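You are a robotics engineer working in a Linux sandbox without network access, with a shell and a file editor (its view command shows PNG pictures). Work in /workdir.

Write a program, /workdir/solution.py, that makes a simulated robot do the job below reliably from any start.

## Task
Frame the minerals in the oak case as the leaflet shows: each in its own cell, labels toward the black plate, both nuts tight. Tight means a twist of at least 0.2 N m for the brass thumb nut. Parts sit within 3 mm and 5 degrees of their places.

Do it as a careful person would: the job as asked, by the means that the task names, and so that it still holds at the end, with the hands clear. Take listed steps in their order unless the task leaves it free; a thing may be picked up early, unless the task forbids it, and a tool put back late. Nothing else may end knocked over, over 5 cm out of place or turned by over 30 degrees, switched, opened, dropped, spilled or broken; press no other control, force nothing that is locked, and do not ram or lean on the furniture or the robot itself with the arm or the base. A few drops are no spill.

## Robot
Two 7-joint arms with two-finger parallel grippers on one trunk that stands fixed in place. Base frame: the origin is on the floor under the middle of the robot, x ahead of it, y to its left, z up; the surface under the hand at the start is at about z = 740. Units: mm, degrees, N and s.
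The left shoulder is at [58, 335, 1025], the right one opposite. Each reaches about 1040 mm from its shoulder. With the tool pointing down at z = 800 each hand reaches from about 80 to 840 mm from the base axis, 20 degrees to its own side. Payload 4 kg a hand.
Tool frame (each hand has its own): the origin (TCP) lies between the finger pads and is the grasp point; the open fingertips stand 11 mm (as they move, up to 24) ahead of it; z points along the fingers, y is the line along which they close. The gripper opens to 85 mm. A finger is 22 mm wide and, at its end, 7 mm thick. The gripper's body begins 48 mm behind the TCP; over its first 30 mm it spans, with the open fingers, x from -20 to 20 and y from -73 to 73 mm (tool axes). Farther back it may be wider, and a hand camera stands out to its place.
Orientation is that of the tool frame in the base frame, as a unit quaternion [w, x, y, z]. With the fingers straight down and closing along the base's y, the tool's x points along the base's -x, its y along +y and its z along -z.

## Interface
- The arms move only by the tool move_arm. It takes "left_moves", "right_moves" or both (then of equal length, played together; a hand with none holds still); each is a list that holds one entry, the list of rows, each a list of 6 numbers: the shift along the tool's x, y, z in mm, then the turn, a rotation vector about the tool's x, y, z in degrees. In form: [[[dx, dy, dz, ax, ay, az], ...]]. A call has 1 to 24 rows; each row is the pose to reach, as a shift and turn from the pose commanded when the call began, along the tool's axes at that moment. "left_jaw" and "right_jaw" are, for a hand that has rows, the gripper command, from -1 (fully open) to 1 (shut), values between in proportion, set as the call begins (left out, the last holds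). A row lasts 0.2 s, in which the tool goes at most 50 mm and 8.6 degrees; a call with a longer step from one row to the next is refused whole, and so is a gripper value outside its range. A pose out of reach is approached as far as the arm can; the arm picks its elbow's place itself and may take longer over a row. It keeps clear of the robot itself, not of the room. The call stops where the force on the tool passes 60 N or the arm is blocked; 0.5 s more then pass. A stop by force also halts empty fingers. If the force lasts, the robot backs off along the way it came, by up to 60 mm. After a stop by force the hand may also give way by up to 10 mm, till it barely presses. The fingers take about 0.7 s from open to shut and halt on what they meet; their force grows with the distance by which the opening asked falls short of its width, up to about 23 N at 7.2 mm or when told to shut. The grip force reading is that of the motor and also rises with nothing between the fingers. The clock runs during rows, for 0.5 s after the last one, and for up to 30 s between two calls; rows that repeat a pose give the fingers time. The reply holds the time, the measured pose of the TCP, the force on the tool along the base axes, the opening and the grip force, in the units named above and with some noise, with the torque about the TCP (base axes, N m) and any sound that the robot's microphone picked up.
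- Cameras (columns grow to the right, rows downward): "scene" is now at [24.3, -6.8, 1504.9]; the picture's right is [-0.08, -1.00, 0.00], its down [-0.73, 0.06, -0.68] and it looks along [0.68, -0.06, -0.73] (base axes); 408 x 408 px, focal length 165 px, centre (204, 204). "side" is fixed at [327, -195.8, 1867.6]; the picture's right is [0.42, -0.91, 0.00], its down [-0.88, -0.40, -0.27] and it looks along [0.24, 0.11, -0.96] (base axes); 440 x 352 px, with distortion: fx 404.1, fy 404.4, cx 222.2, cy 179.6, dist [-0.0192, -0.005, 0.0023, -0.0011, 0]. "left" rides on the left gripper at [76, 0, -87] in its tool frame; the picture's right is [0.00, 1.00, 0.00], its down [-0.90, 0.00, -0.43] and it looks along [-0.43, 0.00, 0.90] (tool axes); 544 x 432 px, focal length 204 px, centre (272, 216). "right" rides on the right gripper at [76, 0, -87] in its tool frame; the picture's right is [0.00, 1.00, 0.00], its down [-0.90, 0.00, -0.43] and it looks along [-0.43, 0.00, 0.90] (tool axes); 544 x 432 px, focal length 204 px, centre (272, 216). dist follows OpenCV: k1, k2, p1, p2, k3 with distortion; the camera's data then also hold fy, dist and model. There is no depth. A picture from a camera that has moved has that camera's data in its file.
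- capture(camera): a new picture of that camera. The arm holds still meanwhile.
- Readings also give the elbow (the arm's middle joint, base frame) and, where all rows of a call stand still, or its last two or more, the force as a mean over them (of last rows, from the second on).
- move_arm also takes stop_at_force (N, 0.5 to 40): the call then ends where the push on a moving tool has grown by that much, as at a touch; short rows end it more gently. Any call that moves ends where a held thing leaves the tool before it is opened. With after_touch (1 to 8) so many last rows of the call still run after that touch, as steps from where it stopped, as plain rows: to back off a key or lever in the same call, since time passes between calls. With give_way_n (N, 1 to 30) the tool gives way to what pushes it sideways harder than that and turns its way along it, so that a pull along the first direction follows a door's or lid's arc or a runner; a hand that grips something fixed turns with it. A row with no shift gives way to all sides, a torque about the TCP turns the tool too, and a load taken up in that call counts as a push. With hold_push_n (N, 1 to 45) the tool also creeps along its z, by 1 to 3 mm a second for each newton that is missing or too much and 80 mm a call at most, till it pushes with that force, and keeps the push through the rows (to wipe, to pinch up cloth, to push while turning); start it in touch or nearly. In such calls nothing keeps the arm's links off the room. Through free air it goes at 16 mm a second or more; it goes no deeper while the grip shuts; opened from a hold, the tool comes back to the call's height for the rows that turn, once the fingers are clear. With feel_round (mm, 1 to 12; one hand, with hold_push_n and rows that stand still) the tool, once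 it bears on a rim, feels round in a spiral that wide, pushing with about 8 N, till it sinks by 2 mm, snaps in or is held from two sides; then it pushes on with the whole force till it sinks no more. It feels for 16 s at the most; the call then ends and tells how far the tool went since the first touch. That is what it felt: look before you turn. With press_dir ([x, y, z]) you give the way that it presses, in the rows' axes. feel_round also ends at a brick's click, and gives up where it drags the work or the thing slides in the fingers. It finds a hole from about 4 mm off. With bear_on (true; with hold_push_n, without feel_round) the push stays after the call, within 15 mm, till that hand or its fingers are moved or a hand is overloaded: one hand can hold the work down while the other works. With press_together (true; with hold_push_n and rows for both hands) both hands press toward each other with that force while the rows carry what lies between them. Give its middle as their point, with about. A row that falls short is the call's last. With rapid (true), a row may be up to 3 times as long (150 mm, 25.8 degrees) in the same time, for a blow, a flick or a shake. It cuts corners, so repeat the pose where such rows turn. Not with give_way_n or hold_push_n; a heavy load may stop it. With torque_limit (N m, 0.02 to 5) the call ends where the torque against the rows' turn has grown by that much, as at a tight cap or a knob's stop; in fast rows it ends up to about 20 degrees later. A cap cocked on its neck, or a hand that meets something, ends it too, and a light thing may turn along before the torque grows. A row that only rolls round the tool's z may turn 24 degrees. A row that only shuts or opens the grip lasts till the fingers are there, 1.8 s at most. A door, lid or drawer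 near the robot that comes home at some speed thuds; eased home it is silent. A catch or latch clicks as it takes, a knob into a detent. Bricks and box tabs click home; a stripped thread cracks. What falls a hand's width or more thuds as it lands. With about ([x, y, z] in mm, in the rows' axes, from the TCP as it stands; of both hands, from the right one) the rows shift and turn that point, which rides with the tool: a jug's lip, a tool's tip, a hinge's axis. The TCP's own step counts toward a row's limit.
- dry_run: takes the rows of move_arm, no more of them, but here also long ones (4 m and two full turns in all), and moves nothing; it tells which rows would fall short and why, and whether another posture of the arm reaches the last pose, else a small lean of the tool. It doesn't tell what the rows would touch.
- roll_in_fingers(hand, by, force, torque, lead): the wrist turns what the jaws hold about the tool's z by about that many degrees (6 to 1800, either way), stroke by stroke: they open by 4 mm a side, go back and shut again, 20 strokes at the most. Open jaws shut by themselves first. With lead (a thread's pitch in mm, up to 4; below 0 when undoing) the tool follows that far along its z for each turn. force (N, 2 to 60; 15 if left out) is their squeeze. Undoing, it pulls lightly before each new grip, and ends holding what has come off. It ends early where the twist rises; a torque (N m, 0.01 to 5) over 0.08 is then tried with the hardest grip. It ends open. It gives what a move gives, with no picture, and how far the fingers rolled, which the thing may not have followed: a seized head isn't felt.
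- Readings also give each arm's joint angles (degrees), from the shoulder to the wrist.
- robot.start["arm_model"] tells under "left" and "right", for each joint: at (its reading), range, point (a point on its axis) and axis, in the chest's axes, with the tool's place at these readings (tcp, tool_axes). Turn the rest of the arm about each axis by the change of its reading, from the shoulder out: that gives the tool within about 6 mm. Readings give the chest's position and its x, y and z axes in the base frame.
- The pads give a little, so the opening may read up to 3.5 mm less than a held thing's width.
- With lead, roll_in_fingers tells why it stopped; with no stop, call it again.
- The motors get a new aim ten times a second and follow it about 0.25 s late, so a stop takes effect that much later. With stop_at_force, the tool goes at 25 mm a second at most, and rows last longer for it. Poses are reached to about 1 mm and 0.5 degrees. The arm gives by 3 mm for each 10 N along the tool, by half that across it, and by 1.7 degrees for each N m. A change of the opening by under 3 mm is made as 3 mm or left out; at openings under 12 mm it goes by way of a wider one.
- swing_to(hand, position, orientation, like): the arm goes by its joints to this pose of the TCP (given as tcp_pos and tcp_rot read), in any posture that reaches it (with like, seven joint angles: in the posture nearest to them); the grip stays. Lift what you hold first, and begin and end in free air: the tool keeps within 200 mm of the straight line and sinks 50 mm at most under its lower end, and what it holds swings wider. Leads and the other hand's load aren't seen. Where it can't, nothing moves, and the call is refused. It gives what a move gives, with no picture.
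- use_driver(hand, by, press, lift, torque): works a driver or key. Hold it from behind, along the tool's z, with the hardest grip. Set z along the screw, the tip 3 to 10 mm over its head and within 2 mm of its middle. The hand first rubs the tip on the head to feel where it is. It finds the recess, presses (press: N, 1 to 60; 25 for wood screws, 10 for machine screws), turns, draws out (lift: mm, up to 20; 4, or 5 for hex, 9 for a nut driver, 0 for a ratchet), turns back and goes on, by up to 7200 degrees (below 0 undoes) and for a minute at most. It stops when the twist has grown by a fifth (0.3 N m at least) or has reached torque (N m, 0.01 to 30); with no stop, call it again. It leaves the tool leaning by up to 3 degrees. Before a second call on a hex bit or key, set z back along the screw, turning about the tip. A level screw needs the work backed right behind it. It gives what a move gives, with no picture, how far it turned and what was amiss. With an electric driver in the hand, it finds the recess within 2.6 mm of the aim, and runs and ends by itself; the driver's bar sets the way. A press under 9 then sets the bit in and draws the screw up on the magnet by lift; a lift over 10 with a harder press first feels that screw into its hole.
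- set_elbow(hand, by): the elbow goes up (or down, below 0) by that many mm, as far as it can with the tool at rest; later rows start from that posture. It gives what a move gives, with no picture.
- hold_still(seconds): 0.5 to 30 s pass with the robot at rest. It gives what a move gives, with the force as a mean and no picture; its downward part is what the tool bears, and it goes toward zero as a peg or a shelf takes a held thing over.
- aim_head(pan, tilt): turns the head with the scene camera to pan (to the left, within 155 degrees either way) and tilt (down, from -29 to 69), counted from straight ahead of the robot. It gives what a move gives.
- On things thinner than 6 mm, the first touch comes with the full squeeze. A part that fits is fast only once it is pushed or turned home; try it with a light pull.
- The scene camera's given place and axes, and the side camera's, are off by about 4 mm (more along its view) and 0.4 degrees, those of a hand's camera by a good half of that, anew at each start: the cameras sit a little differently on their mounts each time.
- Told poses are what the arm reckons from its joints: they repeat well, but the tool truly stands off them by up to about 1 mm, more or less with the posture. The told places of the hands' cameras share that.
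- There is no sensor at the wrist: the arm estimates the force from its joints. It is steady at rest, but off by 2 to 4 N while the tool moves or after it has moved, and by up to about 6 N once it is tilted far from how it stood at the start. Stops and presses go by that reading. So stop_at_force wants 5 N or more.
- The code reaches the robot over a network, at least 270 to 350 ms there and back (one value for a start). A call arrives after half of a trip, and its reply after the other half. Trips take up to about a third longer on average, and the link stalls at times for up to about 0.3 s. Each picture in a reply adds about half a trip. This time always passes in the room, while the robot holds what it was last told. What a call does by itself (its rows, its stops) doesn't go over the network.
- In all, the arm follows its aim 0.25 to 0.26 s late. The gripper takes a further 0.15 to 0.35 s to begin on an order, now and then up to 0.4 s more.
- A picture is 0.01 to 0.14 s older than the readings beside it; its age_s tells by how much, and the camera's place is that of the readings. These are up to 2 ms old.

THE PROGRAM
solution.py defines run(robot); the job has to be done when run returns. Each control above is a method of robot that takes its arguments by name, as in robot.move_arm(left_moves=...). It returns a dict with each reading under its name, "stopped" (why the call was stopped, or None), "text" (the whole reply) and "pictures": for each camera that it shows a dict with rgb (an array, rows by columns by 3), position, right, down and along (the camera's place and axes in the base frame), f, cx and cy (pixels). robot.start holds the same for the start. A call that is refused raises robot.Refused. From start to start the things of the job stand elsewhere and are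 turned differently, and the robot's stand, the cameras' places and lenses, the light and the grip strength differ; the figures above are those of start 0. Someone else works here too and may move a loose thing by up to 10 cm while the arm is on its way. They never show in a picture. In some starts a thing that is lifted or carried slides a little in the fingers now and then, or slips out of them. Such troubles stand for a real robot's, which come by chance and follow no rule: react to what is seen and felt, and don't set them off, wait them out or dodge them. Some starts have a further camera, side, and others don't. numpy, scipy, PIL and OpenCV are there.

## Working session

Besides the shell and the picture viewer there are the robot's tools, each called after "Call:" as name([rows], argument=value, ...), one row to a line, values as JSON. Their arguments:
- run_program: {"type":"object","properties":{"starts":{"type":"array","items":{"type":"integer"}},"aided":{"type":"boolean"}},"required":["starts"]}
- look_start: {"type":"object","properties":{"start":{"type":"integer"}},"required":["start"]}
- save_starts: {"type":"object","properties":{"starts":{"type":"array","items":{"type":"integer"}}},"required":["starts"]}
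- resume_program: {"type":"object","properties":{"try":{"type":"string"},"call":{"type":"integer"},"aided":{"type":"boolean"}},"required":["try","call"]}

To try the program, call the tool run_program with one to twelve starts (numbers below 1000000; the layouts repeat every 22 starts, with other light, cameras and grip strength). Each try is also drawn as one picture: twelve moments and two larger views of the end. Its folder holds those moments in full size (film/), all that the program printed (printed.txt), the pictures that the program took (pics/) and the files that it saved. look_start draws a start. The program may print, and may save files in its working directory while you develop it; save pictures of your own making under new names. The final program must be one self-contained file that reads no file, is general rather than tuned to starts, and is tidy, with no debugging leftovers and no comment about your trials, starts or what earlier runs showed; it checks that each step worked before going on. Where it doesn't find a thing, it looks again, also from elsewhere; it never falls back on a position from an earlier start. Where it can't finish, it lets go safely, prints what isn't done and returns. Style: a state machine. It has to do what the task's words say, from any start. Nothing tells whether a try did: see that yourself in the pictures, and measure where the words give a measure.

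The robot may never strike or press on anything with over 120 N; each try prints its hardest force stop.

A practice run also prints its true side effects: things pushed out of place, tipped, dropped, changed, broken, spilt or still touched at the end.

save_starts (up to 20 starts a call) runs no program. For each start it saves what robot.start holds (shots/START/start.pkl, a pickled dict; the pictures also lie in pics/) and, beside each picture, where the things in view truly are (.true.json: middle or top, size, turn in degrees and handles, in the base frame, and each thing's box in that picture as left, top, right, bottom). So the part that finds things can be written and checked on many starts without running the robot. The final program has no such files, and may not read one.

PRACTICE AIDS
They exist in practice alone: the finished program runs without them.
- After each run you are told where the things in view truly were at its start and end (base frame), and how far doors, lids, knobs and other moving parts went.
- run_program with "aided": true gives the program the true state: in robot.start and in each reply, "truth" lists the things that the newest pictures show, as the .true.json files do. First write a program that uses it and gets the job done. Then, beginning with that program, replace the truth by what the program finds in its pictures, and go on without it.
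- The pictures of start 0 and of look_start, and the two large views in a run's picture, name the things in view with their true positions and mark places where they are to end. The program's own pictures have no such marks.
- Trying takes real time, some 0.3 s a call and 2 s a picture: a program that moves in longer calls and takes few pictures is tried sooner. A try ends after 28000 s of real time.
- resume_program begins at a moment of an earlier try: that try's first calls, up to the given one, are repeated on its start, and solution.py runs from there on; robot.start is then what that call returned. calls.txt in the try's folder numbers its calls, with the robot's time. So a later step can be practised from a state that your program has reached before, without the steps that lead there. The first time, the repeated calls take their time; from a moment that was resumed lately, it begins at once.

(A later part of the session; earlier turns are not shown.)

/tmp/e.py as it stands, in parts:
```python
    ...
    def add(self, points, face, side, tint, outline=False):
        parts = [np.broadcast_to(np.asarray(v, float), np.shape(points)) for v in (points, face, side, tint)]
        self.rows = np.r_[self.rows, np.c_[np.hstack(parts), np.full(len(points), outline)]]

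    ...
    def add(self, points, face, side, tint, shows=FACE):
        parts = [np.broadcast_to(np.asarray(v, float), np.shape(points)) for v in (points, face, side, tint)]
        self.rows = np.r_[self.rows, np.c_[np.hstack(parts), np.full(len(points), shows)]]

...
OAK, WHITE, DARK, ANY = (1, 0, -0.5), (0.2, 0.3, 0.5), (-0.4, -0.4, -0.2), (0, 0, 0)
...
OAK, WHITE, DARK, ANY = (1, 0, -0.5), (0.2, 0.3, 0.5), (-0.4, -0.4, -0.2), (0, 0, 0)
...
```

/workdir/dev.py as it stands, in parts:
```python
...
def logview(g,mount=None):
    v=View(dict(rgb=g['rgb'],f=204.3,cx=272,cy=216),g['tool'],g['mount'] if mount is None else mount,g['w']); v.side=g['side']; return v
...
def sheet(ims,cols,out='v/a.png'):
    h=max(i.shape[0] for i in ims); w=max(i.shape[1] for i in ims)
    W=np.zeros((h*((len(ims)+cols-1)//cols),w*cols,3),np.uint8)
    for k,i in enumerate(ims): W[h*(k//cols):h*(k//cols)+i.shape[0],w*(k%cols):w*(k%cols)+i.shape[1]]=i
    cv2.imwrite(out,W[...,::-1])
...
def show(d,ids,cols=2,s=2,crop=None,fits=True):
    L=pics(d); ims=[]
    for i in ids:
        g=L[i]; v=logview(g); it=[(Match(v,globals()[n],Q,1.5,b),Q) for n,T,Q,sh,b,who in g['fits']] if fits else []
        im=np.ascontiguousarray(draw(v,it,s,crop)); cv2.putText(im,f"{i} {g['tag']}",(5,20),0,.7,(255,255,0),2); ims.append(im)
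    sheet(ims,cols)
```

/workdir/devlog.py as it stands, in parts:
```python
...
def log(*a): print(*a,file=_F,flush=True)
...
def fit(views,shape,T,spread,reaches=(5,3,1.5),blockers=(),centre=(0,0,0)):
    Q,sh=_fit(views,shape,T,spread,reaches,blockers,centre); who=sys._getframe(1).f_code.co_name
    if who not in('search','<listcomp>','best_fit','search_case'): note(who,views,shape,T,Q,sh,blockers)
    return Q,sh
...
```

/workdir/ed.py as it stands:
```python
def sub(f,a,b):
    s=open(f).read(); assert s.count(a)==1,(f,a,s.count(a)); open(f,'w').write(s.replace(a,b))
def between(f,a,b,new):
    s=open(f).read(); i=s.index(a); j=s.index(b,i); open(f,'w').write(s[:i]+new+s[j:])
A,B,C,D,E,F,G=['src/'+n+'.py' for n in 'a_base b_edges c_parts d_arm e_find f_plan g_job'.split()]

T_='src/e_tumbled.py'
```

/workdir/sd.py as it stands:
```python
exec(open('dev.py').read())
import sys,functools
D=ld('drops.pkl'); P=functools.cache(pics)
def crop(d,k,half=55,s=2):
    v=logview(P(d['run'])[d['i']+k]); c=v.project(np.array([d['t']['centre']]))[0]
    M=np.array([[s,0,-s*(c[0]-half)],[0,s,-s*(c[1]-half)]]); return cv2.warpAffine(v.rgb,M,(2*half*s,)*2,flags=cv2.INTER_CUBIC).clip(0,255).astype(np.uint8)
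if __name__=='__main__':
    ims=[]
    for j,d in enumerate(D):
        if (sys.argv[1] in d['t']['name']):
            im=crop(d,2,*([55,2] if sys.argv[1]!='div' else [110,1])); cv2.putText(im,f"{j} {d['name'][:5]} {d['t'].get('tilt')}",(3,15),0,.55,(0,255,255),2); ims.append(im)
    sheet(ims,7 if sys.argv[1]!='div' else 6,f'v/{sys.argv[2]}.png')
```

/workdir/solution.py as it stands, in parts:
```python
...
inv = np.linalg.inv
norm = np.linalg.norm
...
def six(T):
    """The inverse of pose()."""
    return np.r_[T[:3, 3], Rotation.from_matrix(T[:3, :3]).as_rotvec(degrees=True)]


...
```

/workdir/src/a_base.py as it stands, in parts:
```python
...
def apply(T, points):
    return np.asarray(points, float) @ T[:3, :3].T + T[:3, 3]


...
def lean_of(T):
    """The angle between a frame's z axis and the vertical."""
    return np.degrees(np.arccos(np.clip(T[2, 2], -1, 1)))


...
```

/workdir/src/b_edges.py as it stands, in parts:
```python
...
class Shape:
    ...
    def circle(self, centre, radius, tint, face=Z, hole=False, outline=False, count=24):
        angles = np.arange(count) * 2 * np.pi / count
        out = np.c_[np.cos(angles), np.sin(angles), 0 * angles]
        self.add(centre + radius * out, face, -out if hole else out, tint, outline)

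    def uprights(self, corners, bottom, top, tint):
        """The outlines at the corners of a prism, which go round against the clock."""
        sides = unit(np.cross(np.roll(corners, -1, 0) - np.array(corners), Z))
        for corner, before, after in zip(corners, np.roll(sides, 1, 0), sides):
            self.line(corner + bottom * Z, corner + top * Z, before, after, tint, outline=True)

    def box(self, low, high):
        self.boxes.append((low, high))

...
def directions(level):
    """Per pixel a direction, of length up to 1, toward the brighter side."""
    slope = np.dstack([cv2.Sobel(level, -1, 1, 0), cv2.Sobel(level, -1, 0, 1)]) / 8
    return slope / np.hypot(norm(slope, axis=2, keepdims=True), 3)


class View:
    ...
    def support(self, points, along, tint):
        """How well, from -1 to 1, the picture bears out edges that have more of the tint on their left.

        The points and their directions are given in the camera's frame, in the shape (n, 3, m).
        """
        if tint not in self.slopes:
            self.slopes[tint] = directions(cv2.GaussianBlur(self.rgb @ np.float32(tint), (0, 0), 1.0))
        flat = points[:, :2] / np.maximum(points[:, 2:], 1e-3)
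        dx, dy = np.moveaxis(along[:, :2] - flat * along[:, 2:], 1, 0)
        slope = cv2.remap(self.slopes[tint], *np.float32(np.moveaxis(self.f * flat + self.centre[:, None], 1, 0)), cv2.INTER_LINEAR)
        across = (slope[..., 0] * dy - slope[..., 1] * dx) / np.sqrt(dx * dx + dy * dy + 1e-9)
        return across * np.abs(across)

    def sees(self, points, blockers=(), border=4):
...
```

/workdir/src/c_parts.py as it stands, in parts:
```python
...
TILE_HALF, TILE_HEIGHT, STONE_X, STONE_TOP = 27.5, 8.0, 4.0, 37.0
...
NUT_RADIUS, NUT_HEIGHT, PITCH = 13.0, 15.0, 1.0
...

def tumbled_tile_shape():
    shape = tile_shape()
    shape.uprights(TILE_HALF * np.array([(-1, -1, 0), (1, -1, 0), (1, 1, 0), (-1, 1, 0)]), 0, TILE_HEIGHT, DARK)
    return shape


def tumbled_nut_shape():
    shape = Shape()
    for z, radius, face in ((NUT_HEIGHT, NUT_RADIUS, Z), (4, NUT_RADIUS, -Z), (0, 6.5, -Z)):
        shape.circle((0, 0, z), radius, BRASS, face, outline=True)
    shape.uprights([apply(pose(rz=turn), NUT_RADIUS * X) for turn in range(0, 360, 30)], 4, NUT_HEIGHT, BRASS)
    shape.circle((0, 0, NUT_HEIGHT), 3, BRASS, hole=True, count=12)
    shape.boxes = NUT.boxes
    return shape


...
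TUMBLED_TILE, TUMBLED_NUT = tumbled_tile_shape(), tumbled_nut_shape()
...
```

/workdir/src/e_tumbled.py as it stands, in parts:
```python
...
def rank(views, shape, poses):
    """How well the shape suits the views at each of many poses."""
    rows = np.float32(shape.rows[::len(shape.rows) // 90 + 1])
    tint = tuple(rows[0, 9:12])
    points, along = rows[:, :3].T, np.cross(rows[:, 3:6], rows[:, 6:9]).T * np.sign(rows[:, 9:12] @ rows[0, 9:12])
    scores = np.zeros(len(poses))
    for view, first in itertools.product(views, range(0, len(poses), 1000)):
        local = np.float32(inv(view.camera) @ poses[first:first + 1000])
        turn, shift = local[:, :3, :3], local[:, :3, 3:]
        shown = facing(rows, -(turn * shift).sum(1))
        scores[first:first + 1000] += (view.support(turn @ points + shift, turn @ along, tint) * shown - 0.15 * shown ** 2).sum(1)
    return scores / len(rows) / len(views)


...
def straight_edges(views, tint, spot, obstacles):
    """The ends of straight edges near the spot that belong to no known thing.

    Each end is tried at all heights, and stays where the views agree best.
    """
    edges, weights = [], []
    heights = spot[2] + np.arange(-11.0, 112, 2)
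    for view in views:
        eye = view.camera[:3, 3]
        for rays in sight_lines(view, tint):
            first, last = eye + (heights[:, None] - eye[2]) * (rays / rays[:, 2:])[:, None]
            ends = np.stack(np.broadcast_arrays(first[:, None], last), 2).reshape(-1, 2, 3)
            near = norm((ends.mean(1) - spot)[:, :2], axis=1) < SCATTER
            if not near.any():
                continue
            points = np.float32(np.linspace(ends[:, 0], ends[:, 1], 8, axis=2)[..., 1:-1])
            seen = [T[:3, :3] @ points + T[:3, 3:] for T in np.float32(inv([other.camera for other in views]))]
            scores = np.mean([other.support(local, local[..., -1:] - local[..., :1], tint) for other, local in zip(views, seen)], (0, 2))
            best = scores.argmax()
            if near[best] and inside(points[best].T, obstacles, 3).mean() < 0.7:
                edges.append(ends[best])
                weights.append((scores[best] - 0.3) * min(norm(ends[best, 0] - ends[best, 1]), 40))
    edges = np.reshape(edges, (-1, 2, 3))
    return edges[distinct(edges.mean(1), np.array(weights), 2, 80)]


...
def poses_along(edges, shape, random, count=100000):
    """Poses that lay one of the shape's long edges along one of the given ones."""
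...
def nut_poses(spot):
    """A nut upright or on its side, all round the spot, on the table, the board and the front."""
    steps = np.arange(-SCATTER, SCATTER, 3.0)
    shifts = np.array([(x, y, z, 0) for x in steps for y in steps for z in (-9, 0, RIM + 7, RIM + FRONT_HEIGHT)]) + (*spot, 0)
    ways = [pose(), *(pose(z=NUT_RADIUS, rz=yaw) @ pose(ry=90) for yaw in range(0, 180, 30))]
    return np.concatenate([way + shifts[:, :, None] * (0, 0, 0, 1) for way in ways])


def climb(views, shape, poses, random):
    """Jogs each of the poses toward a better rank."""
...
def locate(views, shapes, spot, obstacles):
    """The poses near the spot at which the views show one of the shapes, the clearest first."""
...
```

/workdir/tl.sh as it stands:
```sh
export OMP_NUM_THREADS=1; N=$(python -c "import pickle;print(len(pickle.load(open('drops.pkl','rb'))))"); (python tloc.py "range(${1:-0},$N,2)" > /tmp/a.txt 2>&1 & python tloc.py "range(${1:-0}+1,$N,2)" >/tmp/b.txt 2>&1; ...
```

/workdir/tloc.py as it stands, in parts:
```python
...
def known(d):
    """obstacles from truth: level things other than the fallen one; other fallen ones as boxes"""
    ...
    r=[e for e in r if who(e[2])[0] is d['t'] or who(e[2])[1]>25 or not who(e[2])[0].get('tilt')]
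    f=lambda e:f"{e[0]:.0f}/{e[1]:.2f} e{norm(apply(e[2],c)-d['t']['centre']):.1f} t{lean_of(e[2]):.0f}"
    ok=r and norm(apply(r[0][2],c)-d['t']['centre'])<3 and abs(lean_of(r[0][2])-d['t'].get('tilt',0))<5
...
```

```bash
cd /workdir && cat > t.py <<'E'
from ed import *
sub(B,'''        """How well, from -1 to 1, the picture bears out edges that have more of the tint on their left.

        The points and their directions are given in the camera's frame, in the shape (n, 3, m).
''','''        """How well, from -1 to 1, the picture bears out edges: with more of the tint on their left, and on either side.

        The points and their directions are given in the camera's frame, in the shape (n, 3, m).
''')
sub(B,"        return across * np.abs(across)\n","        return across * np.abs(across), 2 * across ** 2 - slope[..., 0] ** 2 - slope[..., 1] ** 2\n")
sub(C,'''0, TILE_HEIGHT, DARK)
    return shape
''','''0, TILE_HEIGHT, DARK)
    points, first, second = np.split(shape.rows[shape.rows[:, 12] > 0, :9], 3, axis=1)
    shape.add(points, first, second, ANY)
    shape.add(points, second, first, ANY)
    return shape
''')
sub(C,'''def tumbled_tile_shape():
''','''def tumbled_tile_shape():
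    """A tile from any side; among its like it need not be the darker one."""
''')
sub(T_,'''    tint = tuple(rows[0, 9:12])
    points, along = rows[:, :3].T, np.cross(rows[:, 3:6], rows[:, 6:9]).T * np.sign(rows[:, 9:12] @ rows[0, 9:12])
''','''    tint, signs = tuple(rows[0, 9:12]), np.sign(rows[:, 9:12] @ rows[0, 9:12])
    points, along = rows[:, :3].T, np.cross(rows[:, 3:6], rows[:, 6:9]).T
''')
sub(T_,'''        scores[first:first + 1000] += (view.support(turn @ points + shift, turn @ along, tint) * shown - 0.15 * shown ** 2).sum(1)
''','''        sided, either = view.support(turn @ points + shift, turn @ along, tint)
        scores[first:first + 1000] += ((np.where(signs, signs * shown * sided, either) - 0.15) * shown ** 2).sum(1)
''')
sub(T_,"// 90 + 1","// 130 + 1")
sub(T_,"for other, local in zip(views, seen)], (0, 2))","for other, local in zip(views, seen)], (0, 1, 3))")
sub('tloc.py','''t{lean_of(e[2]):.0f}"''','''t{lean_of(e[2]):.0f}"+(str(apply(inv(obs[0][0])@e[2],c).round().astype(int)) if norm(apply(e[2],c)-d['t']['centre'])>35 else '')''')
E
python t.py; rm -f /tmp/edges*; timeout 570 sh tl.sh | cut -c1-120
```

```text
0 long  9 ok  608/1.00 e0.7 t6 | 164/0.54 e17.6 t140 | 358/0.78 e62.0 t4[127  62  17] 19s
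1 long  0 ok  536/0.95 e0.6 t1 | 270/0.64 e2.1 t31 | 327/0.74 e61.8 t1[ 68 -62  57] 18s
2 short 0 ok  324/1.00 e1.3 t4 | 152/0.96 e48.7 t48[ 224 -147   -3] | 152/0.96 e48.7 t48[ 224 -147   -3] 18s
3 short 125 ok  262/0.82 e1.7 t127 | 225/0.76 e1.6 t53 | 69/0.73 e160.7 t60[191 158  15] 19s
4 short 111 ok  312/0.97 e2.0 t109 | 271/0.90 e2.0 t71 17s
5 ameth 133 ok  537/0.85 e1.4 t131 | 416/0.77 e27.5 t49 | 112/0.50 e76.4 t87[45 34 41] 20s
6 pyrit 42 ok  337/0.67 e2.5 t43 | 131/0.58 e134.7 t85[-70 -29  29] | 131/0.58 e134.7 t85[-70 -29  29] 19s
7 malac 42 ok  356/0.72 e2.0 t40 | -53/0.35 e122.7 t154[42 95 40] | -53/0.35 e122.7 t154[42 95 40] 18s
8 rose  44 ok  347/0.68 e1.2 t43 | 290/0.66 e29.9 t136 | 147/0.52 e42.6 t52[-85 294  25] 16s
9 jaspe 67 ok  332/0.68 e1.7 t67 | -2/0.40 e88.9 t83[-94   4  17] 18s
10 lapis 73 ok  385/0.70 e2.0 t73 | 295/0.64 e26.0 t106 | 28/0.43 e196.1 t80[-95 -53  25] 18s
11 long  109 ok  681/0.99 e1.0 t108 | 545/0.87 e1.0 t72 | 384/0.74 e62.3 t108[104 -63   5] 19s
12 short 89 ok  357/0.99 e1.2 t88 | 317/0.92 e1.2 t92 16s
13 short 0 ok  320/0.99 e0.5 t4 | 270/0.90 e14.1 t29 20s
14 ameth 0 ok  404/0.75 e0.9 t1 | 336/0.72 e28.8 t179 | 133/0.61 e166.0 t37[ -1 -30  18] 20s
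15 pyrit 127 ok  564/0.87 e0.9 t126 | 434/0.78 e25.9 t54 | 16/0.42 e114.5 t160[ 37 -95  22] 19s
16 malac 125 ok  519/0.80 e1.0 t124 | 400/0.74 e26.8 t56 20s
17 rose  63 BAD 133/0.61 e41.2 t92[20 93 19] | 129/0.60 e52.9 t87[-7 99 20] | 133/0.61 e41.2 t92[20 93 19] 18s
18 jaspe 0 BAD 223/0.64 e2.1 t10 | 25/0.42 e57.9 t129[32 76 20] | 25/0.42 e57.9 t129[32 76 20] 17s
19 lapis 9 ok  292/0.65 e0.5 t8 | 170/0.55 e26.5 t172 | 26/0.42 e106.3 t137[32 77 18] 18s
20 calci 0 ok  407/0.75 e0.8 t1 | 314/0.69 e28.9 t179 | 191/0.77 e101.9 t88[30 86 17] 18s
21 obsid 0 ok  534/0.84 e0.9 t1 | 79/0.46 e10.4 t27 17s
22 glaze 0 ok  1733/0.96 e0.5 t0 | 735/0.64 e49.7 t0[  11 -341    6] 14s
23 brass 0 ok  90/0.81 e1.5 t3 | 33/0.54 e6.1 t35 | -1/0.40 e136.4 t101[-69 -93  57] 10s
24 brass 90 ok  20/0.49 e2.0 t88 | 20/0.52 e155.1 t75[ 59 -25  60] | 20/0.52 e155.1 t75[ 59 -25  60] 10s
25 long  0 ok  612/1.00 e0.7 t2 | 115/0.52 e3.2 t35 | 45/0.44 e35.9 t38[119 -30  30] 23s
26 short 115 ok  367/0.99 e1.3 t117 | 319/0.91 e1.3 t63 20s
27 short 105 ok  362/0.98 e1.0 t106 | 321/0.92 e1.0 t77 | 94/0.69 e140.2 t20[184 138  11] 21s
28 short 0 ok  324/1.00 e0.8 t0 | 128/0.67 e2.4 t28 19s
29 ameth 128 ok  588/0.87 e1.3 t129 | 488/0.79 e27.9 t51 20s
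30 pyrit 118 ok  491/0.83 e0.3 t117 | 373/0.76 e26.1 t63 | 39/0.45 e141.8 t94[ 46 -89  32] 22s
31 malac 103 ok  402/0.78 e0.6 t103 | 324/0.71 e27.4 t77 | 152/0.55 e114.5 t68[147 155  22] 20s
32 rose  118 ok  541/0.86 e0.4 t118 | 455/0.80 e27.9 t63 | 53/0.47 e213.3 t86[-94  -6  20] 19s
33 jaspe 53 ok  331/0.65 e0.9 t51 | 131/0.55 e90.3 t143[ 93 212   7] | 131/0.55 e90.3 t143[ 93 212   7] 19s
34 lapis 121 ok  390/0.76 e0.8 t120 | 288/0.69 e27.1 t60 | 91/0.50 e112.2 t85[68 37 39] 20s
35 calci 54 ok  411/0.73 e1.1 t55 | 379/0.71 e29.3 t125 | 356/0.74 e37.3 t63[-30  11  38] 20s
36 obsid 0 ok  489/0.81 e0.8 t1 | 51/0.47 e161.7 t89[-93 -54  14] | 51/0.47 e161.7 t89[-93 -54  14] 20s
37 glaze 19 ok  1185/0.87 e0.7 t19 | 501/0.59 e40.0 t19[ 56 -82  59] 20s
38 long  0 ok  576/1.00 e0.1 t0 | 197/0.60 e211.6 t44[-116  -95    6] | 278/0.90 e126.3 t15[-59   1  35] 20s
39 short 0 ok  315/0.98 e0.7 t1 | 246/0.86 e18.2 t31 | 148/0.97 e51.8 t47[ 224 -137   -4] 21s
40 short 90 ok  301/0.99 e1.0 t89 | 266/0.93 e0.9 t91 | 258/0.93 e119.7 t48[187   0  15] 20s
41 short 0 ok  320/0.99 e0.8 t5 | 128/0.61 e18.9 t42 22s
42 ameth 9 ok  378/0.71 e0.5 t9 | 4/0.40 e119.6 t31[ 92 312  39] | 51/0.45 e169.0 t27[ 95 231  35] 19s
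43 pyrit 31 ok  394/0.74 e1.1 t33 | 333/0.69 e25.6 t146 | 122/0.51 e146.7 t93[70 35 41] 21s
44 malac 115 ok  421/0.82 e0.5 t114 | 318/0.74 e26.8 t66 | 119/0.57 e257.5 t90[ 72 -29  34] 22s
45 rose  0 ok  474/0.80 e0.5 t1 | 266/0.69 e96.0 t57[-28  95  39] | 266/0.69 e96.0 t57[-28  95  39] 21s
46 jaspe 128 ok  478/0.80 e0.3 t127 | 402/0.73 e27.0 t54 | 381/0.75 e120.1 t57[-28  95  38] 21s
47 lapis 126 BAD 294/0.68 e48.1 t57[-30  96  38] | 6/0.41 e50.9 t99[45 34 18] | 294/0.68 e48.1 t57[-30  96  38] 21s
48 calci 0 ok  494/0.81 e1.0 t2 | 416/0.73 e55.0 t50[-19 227  35] | 416/0.73 e55.0 t50[-19 227  35] 20s
49 obsid 0 BAD 382/0.74 e1.6 t5 | 177/0.54 e19.7 t157 20s
50 glaze 0 ok  1633/0.93 e0.8 t0 | 804/0.66 e36.8 t0[  23 -341    7] 15s
51 brass 0 BAD 32/0.54 e7.9 t117 | -28/0.28 e8.9 t84 | -18/0.31 e130.6 t100[-68 -99  58] 11s
52 brass 0 BAD -7/0.37 e99.9 t74[  60 -102   60] | -13/0.33 e170.0 t104[-67 -50  56] | -7/0.37 e99.9 t74[  60 -102   60]
```

```bash
cd /workdir && cat > t.py <<'E'
from tloc import *
ims=[]
for j in (47,17):
    d=D[j]; obs,board=known(d); C=obs[0][0]; print(apply(inv(C),d['t']['centre']),[(len(b),six(inv(C)@T)[:3].round()) for T,b in obs[6:] if norm(T[:3,3]-d['t']['centre'])<90])
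    E=ld(f'/tmp/edges{j}.pkl'); print(len(E),np.flatnonzero(norm(E.mean(1)-d['t']['centre'],axis=1)<42))
    ims+=[crop(d,k,66,2) for k in range(5)]
sheet(ims,5)
E
python t.py
```

```text
[ 8.21 68.08 27.28] [(2, array([9., 8., 6.]))]
80 [14 17 19 30 40 42 43 45 50 61 63 69 71 74 77]
[17.95 56.41 37.89] [(2, array([ 37., 117.,  46.])), (2, array([ 7., 29., 32.]))]
80 [ 3  5  7 10 11 18 22 25 27 30 31 32 33 38 39 40 45 46 47 48 49 52 53 64 65 67 69 70 71 72]
```

View /workdir/v/a.png

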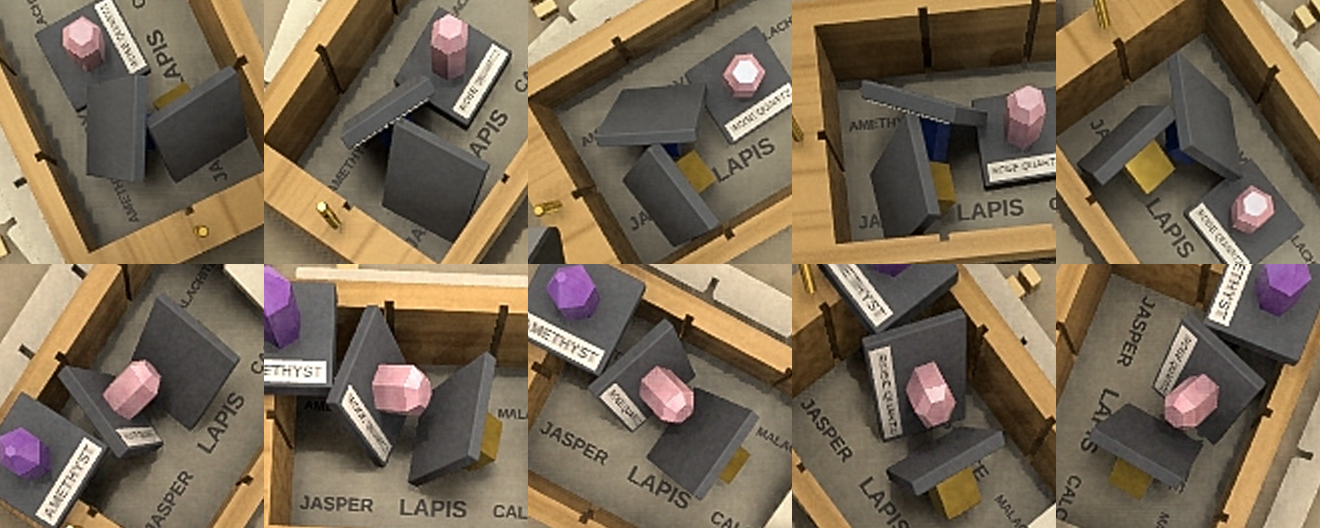

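```bash
cd /workdir && cat > t.py <<'E'
from ed import *
sub(B,"directions(cv2.GaussianBlur(self.rgb @ np.float32(tint), (0, 0), 1.0))","directions(cv2.GaussianBlur(220 * np.log(self.rgb + 40) @ np.float32(tint), (0, 0), 1.0))")
sub(B,'''    def box(self''','''    def add_untinted(self):
        """Lets the outline's edges also count against any colour, and between two faces that both show."""
        points, first, second = np.split(self.rows[self.rows[:, 12] > 0, :9], 3, axis=1)
        self.add(points, first, second, ANY)
        self.add(points, second, first, ANY)

    def box(self''')
sub(C,'''    points, first, second = np.split(shape.rows[shape.rows[:, 12] > 0, :9], 3, axis=1)
    shape.add(points, first, second, ANY)
    shape.add(points, second, first, ANY)
''','''    shape.add_untinted()
''')
sub(C,'''    shape.uprights([apply''','''    shape.add_untinted()
    shape.uprights([apply''')
sub(C,"shape.circle((0, 0, NUT_HEIGHT), 3, BRASS, hole=True, count=12)","shape.circle((0, 0, NUT_HEIGHT), 3, ANY, hole=True)")
E
python t.py; cat > t.py <<'E'
from tloc import *
for j in eval(sys.argv[1]):
    d=D[j]; sh=TUMBLED_TILE if 'spec' in d['t']['name'] else TUMBLED_NUT; views=[logview(g) for g in P(d['run'])[d['i']:d['i']+5]]; obs,board=known(d); c=np.array(d['t']['centre']); spot=np.r_[d['spot'],board]
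    rnd=np.random.default_rng(0); Q=poses_along(straight_edges(views,DARK,spot,obs),sh,rnd) if sh.lines else nut_poses(spot); s=rank(views,sh,Q); o=np.argsort(-s); e=norm((Q@(0,0,d['t']['size'][2]/2,1))[:,:3]-c,axis=1)[o]
    k=np.flatnonzero(e<5)
    print(j,'first true rank',k[:3],s[o][k[:1]],'top',s[o][[0,600,3000]])
    if len(k):
        R,sc=climb(views,sh,Q[o][k[:10]],rnd); T,share=fit(views,sh,R[sc.argmax()],(2,2,2,5,5,5),(2.5,1.5),obs); print('  ',sc,share,lean_of(T))
    print([(round(x[0]),round(x[1],2),round(norm(apply(x[2],(0,0,d['t']['size'][2]/2))-c)),round(lean_of(x[2]))) for x in locate(views,(sh,),spot,obs)[:3]]) if not sh.lines else 0
E
export OMP_NUM_THREADS=1; (python t.py 17,47,18 & python t.py 24,51,52; wait)
```

```text
17 first true rank [0 4 6] [0.13] top [0.13 0.06 0.04]
   [0.14 0.12 0.12 0.12 0.13 0.14 0.13 0.14 0.14 0.14] 0.47753743760399336 55.353325846803166
47 first true rank [133 217 310] [0.09] top [0.15 0.07 0.04]
   [0.09 0.08 0.08 0.08 0.08 0.08 0.11 0.08 0.09 0.09] 0.46635730858468677 133.48869303701642
18 first true rank [0 3 7] [0.15] top [0.15 0.07 0.04]
   [0.16 0.15 0.14 0.13 0.14 0.13 0.16 0.14 0.11 0.12] 0.6139978791092259 8.85605687277362
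24 first true rank [ 1  8 10] [0.13] top [0.16 0.04 0.01]
   [0.16 0.16 0.15 0.14 0.16 0.14 0.12 0.15 0.13 0.14] 0.6442953020134228 90.24124082999258
[(109, np.float64(0.65), 2, 90), (109, np.float64(0.65), 2, 90), (109, np.float64(0.65), 2, 90)]
51 first true rank [ 62 355 673] [0.1] top [0.16 0.04 0.01]
   [0.1  0.13 0.12 0.1  0.03 0.12 0.05 0.06 0.12 0.08] 0.8509719222462203 1.5907263220479613
[(213, np.float64(0.87), 1, 1), (213, np.float64(0.87), 1, 1), (213, np.float64(0.87), 1, 1)]
52 first true rank [  1 249 295] [0.11] top [0.14 0.04 0.01]
   [0.14 0.11 0.15 0.16 0.14 0.15 0.15 0.08 0.08 0.16] 0.8369098712446352 0.3262846301885401
[(202, np.float64(0.84), 1, 2), (202, np.float64(0.84), 1, 2), (202, np.float64(0.84), 1, 2)]
```

```bash
cd /workdir; ls; wc -l src/*.py; cat build.py; cat devlog.py
```

```text
build.py
cal0.pkl
cal5.pkl
dev.py
devlog.py
drops.pkl
ed.py
lg.py
m1.py
m3h.py
mkdrops.py
mont.py
old
pics
reach.py
runs
s2cal.pkl
s2g.pkl
s2hover.pkl
s2j.pkl
s2long.pkl
s2n.pkl
sd.py
shots
solution.py
src
st.py
start0
t.py
tfind.py
tiles2.pkl
tl.sh
tloc.py
tplan.py
truth.py
v
x1.py
x2.py
x3.py
x4.py
x5.py
xb.py
xlib.py
   84 src/a_base.py
  268 src/b_edges.py
  136 src/c_parts.py
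  147 src/d_arm.py
  113 src/e_find.py
  136 src/e_tumbled.py
  108 src/f_plan.py
  533 src/g_job.py
 1525 total
"""build.py [final] [stop=N] [from=RUNDIR:CALL]"""
import sys,glob,re,pickle,base64
opt=dict(a.split('=') if '=' in a else (a,1) for a in sys.argv[1:])
s=''.join(open(f).read() for f in sorted(glob.glob('src/*.py')))
if 'final' not in opt:
    states='survey calibrate find_parts choose approach grasp carry recover align insert start_nut tighten set_aside release verify withdraw set_in draw_out lift'.split()
    states+=[x for x in re.findall(r'return self\.(\w+)$',s,re.M) if x not in states and f'def {x}(self):' in s and x!='report']
    st=None
    if 'from' in opt:
        d,n=opt['from'].split(':'); s0,K=pickle.load(open(d+'/kept.pkl','rb')); st=base64.b64encode(pickle.dumps({**K[int(n)],'start':s0}))
    s+=f'\nSTATES={sorted(set(states))}\nSTOP={opt.get("stop",0)}\nSTATE={st!r}\nDROP={opt.get("drop","{}")}\nSKIP={opt.get("skip","()")}\n'+open('devlog.py').read()
compile(s,'s','exec'); open('solution.py','w').write(s); print(len(s.split('\n')),'lines')


# ---- development logging ----
import pickle, time, traceback, sys, base64
np.set_printoptions(suppress=True, precision=2, linewidth=220)
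PICS=[]; _F=open('log.txt','w'); _T0=time.time()
def log(*a): print(*a,file=_F,flush=True)
class Spy:
    def __init__(s, robot, n=0): s.r=robot; s.start=robot.start; s.Refused=robot.Refused; s.n=n; s.last=robot.start
    def __getattr__(s, name):
        f=getattr(s.r,name)
        def g(**kw):
            try: rep=f(**kw)
            except s.Refused as e: log('  REFUSED',name,e,{k:v for k,v in kw.items() if 'moves' not in k}); raise
            s.n+=1; s.last=rep
            if name!='capture':
                side=kw.get('hand') or ('left' if 'left_moves' in kw else 'right'); fr=sys._getframe(1); who=[]
                while fr and len(who)<3:
                    if fr.f_code.co_name not in('play','move','shift','run','state','traced'): who.append(fr.f_code.co_name)
                    if fr.f_code.co_name=='traced': break
                    fr=fr.f_back
                w,x,y,z=rep[side+'_tcp_rot']; rot=(Rotation.from_quat([x,y,z,w])*Rotation.from_matrix(DOWN[:3,:3])).as_rotvec(degrees=True)
                extra=[l[:110] for l in rep['text'].split('\n') if l.startswith(('sound','fingers rolled')) or l.split(':')[0] not in rep]
                log(f'  #{s.n}','<'.join(who),side[0],rep['time'],np.array(rep[side+'_tcp_pos']),rot.round(1),'F',np.array(rep[side+'_ft_force']),'w',rep[side+'_gripper_width'],rep[side+'_finger_force'],np.array(rep[side+'_joint angles']).round().astype(int),(rep['stopped'] or '').replace('the force on the tool changed by as much as was asked','TOUCH').split('; the commanded')[0][:110],extra or '')
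            return rep
        return g
_look=Arm.look
def look(a):
    v=_look(a); v.id=len(PICS)
    PICS.append(dict(tag=JOB.tag,side=a.side,rgb=v.rgb.astype(np.uint8),tool=v.tool,mount=a.mount,w=a.opening,n=a.robot.n,fits=[],truth=a.robot.last.get('truth'),f=v.f))
    return v
Arm.look=look
NAMES={id(globals()[n]):n for n in('CASE','TILE','LABEL','FRONT','NUT','LONG_DIVIDER','SHORT_DIVIDER')}
_fit=fit
def fit(views,shape,T,spread,reaches=(5,3,1.5),blockers=(),centre=(0,0,0)):
    Q,sh=_fit(views,shape,T,spread,reaches,blockers,centre); who=sys._getframe(1).f_code.co_name
    if who not in('search','<listcomp>','best_fit','search_case'): note(who,views,shape,T,Q,sh,blockers)
    return Q,sh
_best=best_fit
def best_fit(views,shape,T,spread,nudges,blockers=()):
    Q,sh=_best(views,shape,T,spread,nudges,blockers); note('best',views,shape,T,Q,sh,blockers); return Q,sh
def true(g,Q):
    T=[t for t in g['truth'] or [] if JOB.part.name.split()[-1][:4] in t['name'] and JOB.part.name[:4] in t['name']]
    if not T: return ''
    t=min(T,key=lambda t:norm(t['centre']-Q[:3,3])); return f" TRUE tilt {t.get('tilt')} foot {t['foot_top_z'][0]-755:.0f} yaw {wrap(t['yaw']+90-yaw_of(Q),90):.0f}"
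def note(who,views,shape,T,Q,sh,blockers):
    v=views[-1]; PICS[v.id]['fits'].append((NAMES[id(shape)],T,Q,sh,list(blockers),who)); more=''
    if JOB.held is not None and shape is JOB.part.kind.shape: more=f'inhand {six(JOB.plan.grip.hand@inv(v.tool)@Q)} seat {six(inv(JOB.case@JOB.seat)@Q)}'+true(PICS[v.id],Q)
    else: more=f'at {six(Q)[[0,1,2,5]]}'
    log(f'    pic{v.id} {who} {NAMES[id(shape)]} share {sh:.2f} n {Match(v,shape,Q,1.5,blockers).expected} d {six(inv(T)@Q)} {more}')
_cal=calibrate
def calibrate(views,told,shape,T):
    r=_cal(views,told,shape,T); log('    cal',six(r[0]),six(inv(told)@r[1]),round(r[2],2)); return r
def trace(name):
    f=getattr(Job,name)
    def traced(self):
        self.tag=f'{name} {self.part.name if self.part else ""}'; log(f'{self.tag} [{time.time()-_T0:.0f}s]')
        if name=='choose': keep(self)
        r=f(self)
        if name=='choose' and r==self.approach:
            H=self.plan.grip.hand; log(f'  PLAN {self.part.name} {self.arm.side} aside {self.aside} cost {self.plan.cost:.1f} tip {apply(H,(0,0,fingertip(self.part.kind.width)))} pitch {np.degrees(np.arcsin(H[2,0])):.0f} tilt {six(self.plan.grip.tilt)[4]:.0f} yaw pick {yaw_of(self.pick()):.0f} put {yaw_of(self.plan.place@H):.0f} slack {self.arm.chain.slack(self.pick()):.0f} {self.arm.chain.slack(self.plan.place@H):.0f}')
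        if name=='find_parts': log('  case',six(self.case)[[0,1,2,5]],*[f'\n    {p.name} {None if p.pose is None else six(p.pose)[[0,1,5]]}' for p in self.parts if not p.done])
        return r
    traced.__name__=name; setattr(Job,name,traced)
for _n in STATES: trace(_n)
def keep(j):
    st=dict(n=j.robot.n,board=j.board,case=j.case,feet=j.feet,area=j.area,mounts=[(a.told_mount,a.mount,a.chain.__dict__,a.board) for a in j.arms],parts=[(p.pose,p.done) for p in j.parts])
    KEPT[j.robot.n]=st
KEPT={}
_play=Arm.play; RNG=np.random.default_rng()
def play(a,rows,opening=None,**o):
    j=JOB; i=j.parts.index(j.part) if j.part else -1
    if i in DROP and j.held is not None and j.tag.startswith('carry'):
        far=norm((a.tool[:3,:3]@np.asarray(rows[-1][:3]))[:2])>70; f=DROP[i]
        if (f<0)!=far:
            del DROP[i]; k=max(1,min(len(rows)-1,int(abs(f)*(len(rows)-2*far)))); _play(a,rows[:k]); log('  DROP',f)
            _play(a,[six(inv(pose(*rows[k-1]))@pose(*r)) for r in rows[k:k+3]],a.opening+14); _play(a,np.zeros((2,6))); _play(a,np.zeros((5,6)),0); return
    _play(a,rows,opening,**o)
Arm.play=play
def run(robot):
    global JOB
    st=pickle.loads(base64.b64decode(STATE)) if STATE else None
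    robot=Spy(robot,st['n'] if st else 0)
    if st:
        now=robot.hold_still(seconds=.5) if 0 else robot.r.hold_still(seconds=.5); robot.n+=1
        robot.start={**st['start'],**{k:v for k,v in now.items() if k not in('pictures','chest axes','chest position')}}
    JOB=Job(robot); JOB.tag=''
    global DROP
    DROP={i:(RNG.uniform(*f) if isinstance(f,tuple) else f) for i,f in DROP.items()}
    if SKIP:
        fp=JOB.find_parts
        def find():
            r=fp()
            for i in SKIP:
                p=JOB.parts[i]
                if not p.done: p.done=True; p.goal=inv(JOB.case)@(p.pose if p.pose is not None else pose())
            return r
        JOB.find_parts=find
    if st:
        for a,(t,m,c,b) in zip(JOB.arms,st['mounts']): a.told_mount,a.mount,a.board=t,m,b; a.chain.__dict__.update(c)
        JOB.board,JOB.case,JOB.feet,JOB.area=st['board'],st['case'],st['feet'],st['area']
        for p,(P,d) in zip(JOB.parts,st['parts']): p.pose,p.done=P,d
        first=JOB.survey
        def once(): del JOB.survey; return JOB.choose
        JOB.survey=once
    if STOP:
        choose=JOB.choose
        JOB.choose=lambda: JOB.withdraw if sum(p.done for p in JOB.parts)>=STOP else choose()
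    try: JOB.run()
    except Exception: log(traceback.format_exc()); print(traceback.format_exc()[-1500:])
    finally:
        for p in PICS: p['rgb']=cv2.imencode('.jpg',p['rgb'],[cv2.IMWRITE_JPEG_QUALITY,97,cv2.IMWRITE_JPEG_SAMPLING_FACTOR,cv2.IMWRITE_JPEG_SAMPLING_FACTOR_444])[1]
        pickle.dump(PICS,open('log.pkl','wb'))
        s0={k:v for k,v in robot.start.items() if k in('arm_model','chest axes','chest position')}
        s0['pictures']={k:{q:w for q,w in v.items() if q!='rgb'} for k,v in robot.start['pictures'].items()}
        pickle.dump((s0,KEPT),open('kept.pkl','wb'))
        print(f'calls {robot.n}, pictures {len(PICS)}, {time.time()-_T0:.0f} s real, tries',[p.tries for p in JOB.parts],'surveys',JOB.surveys)
```

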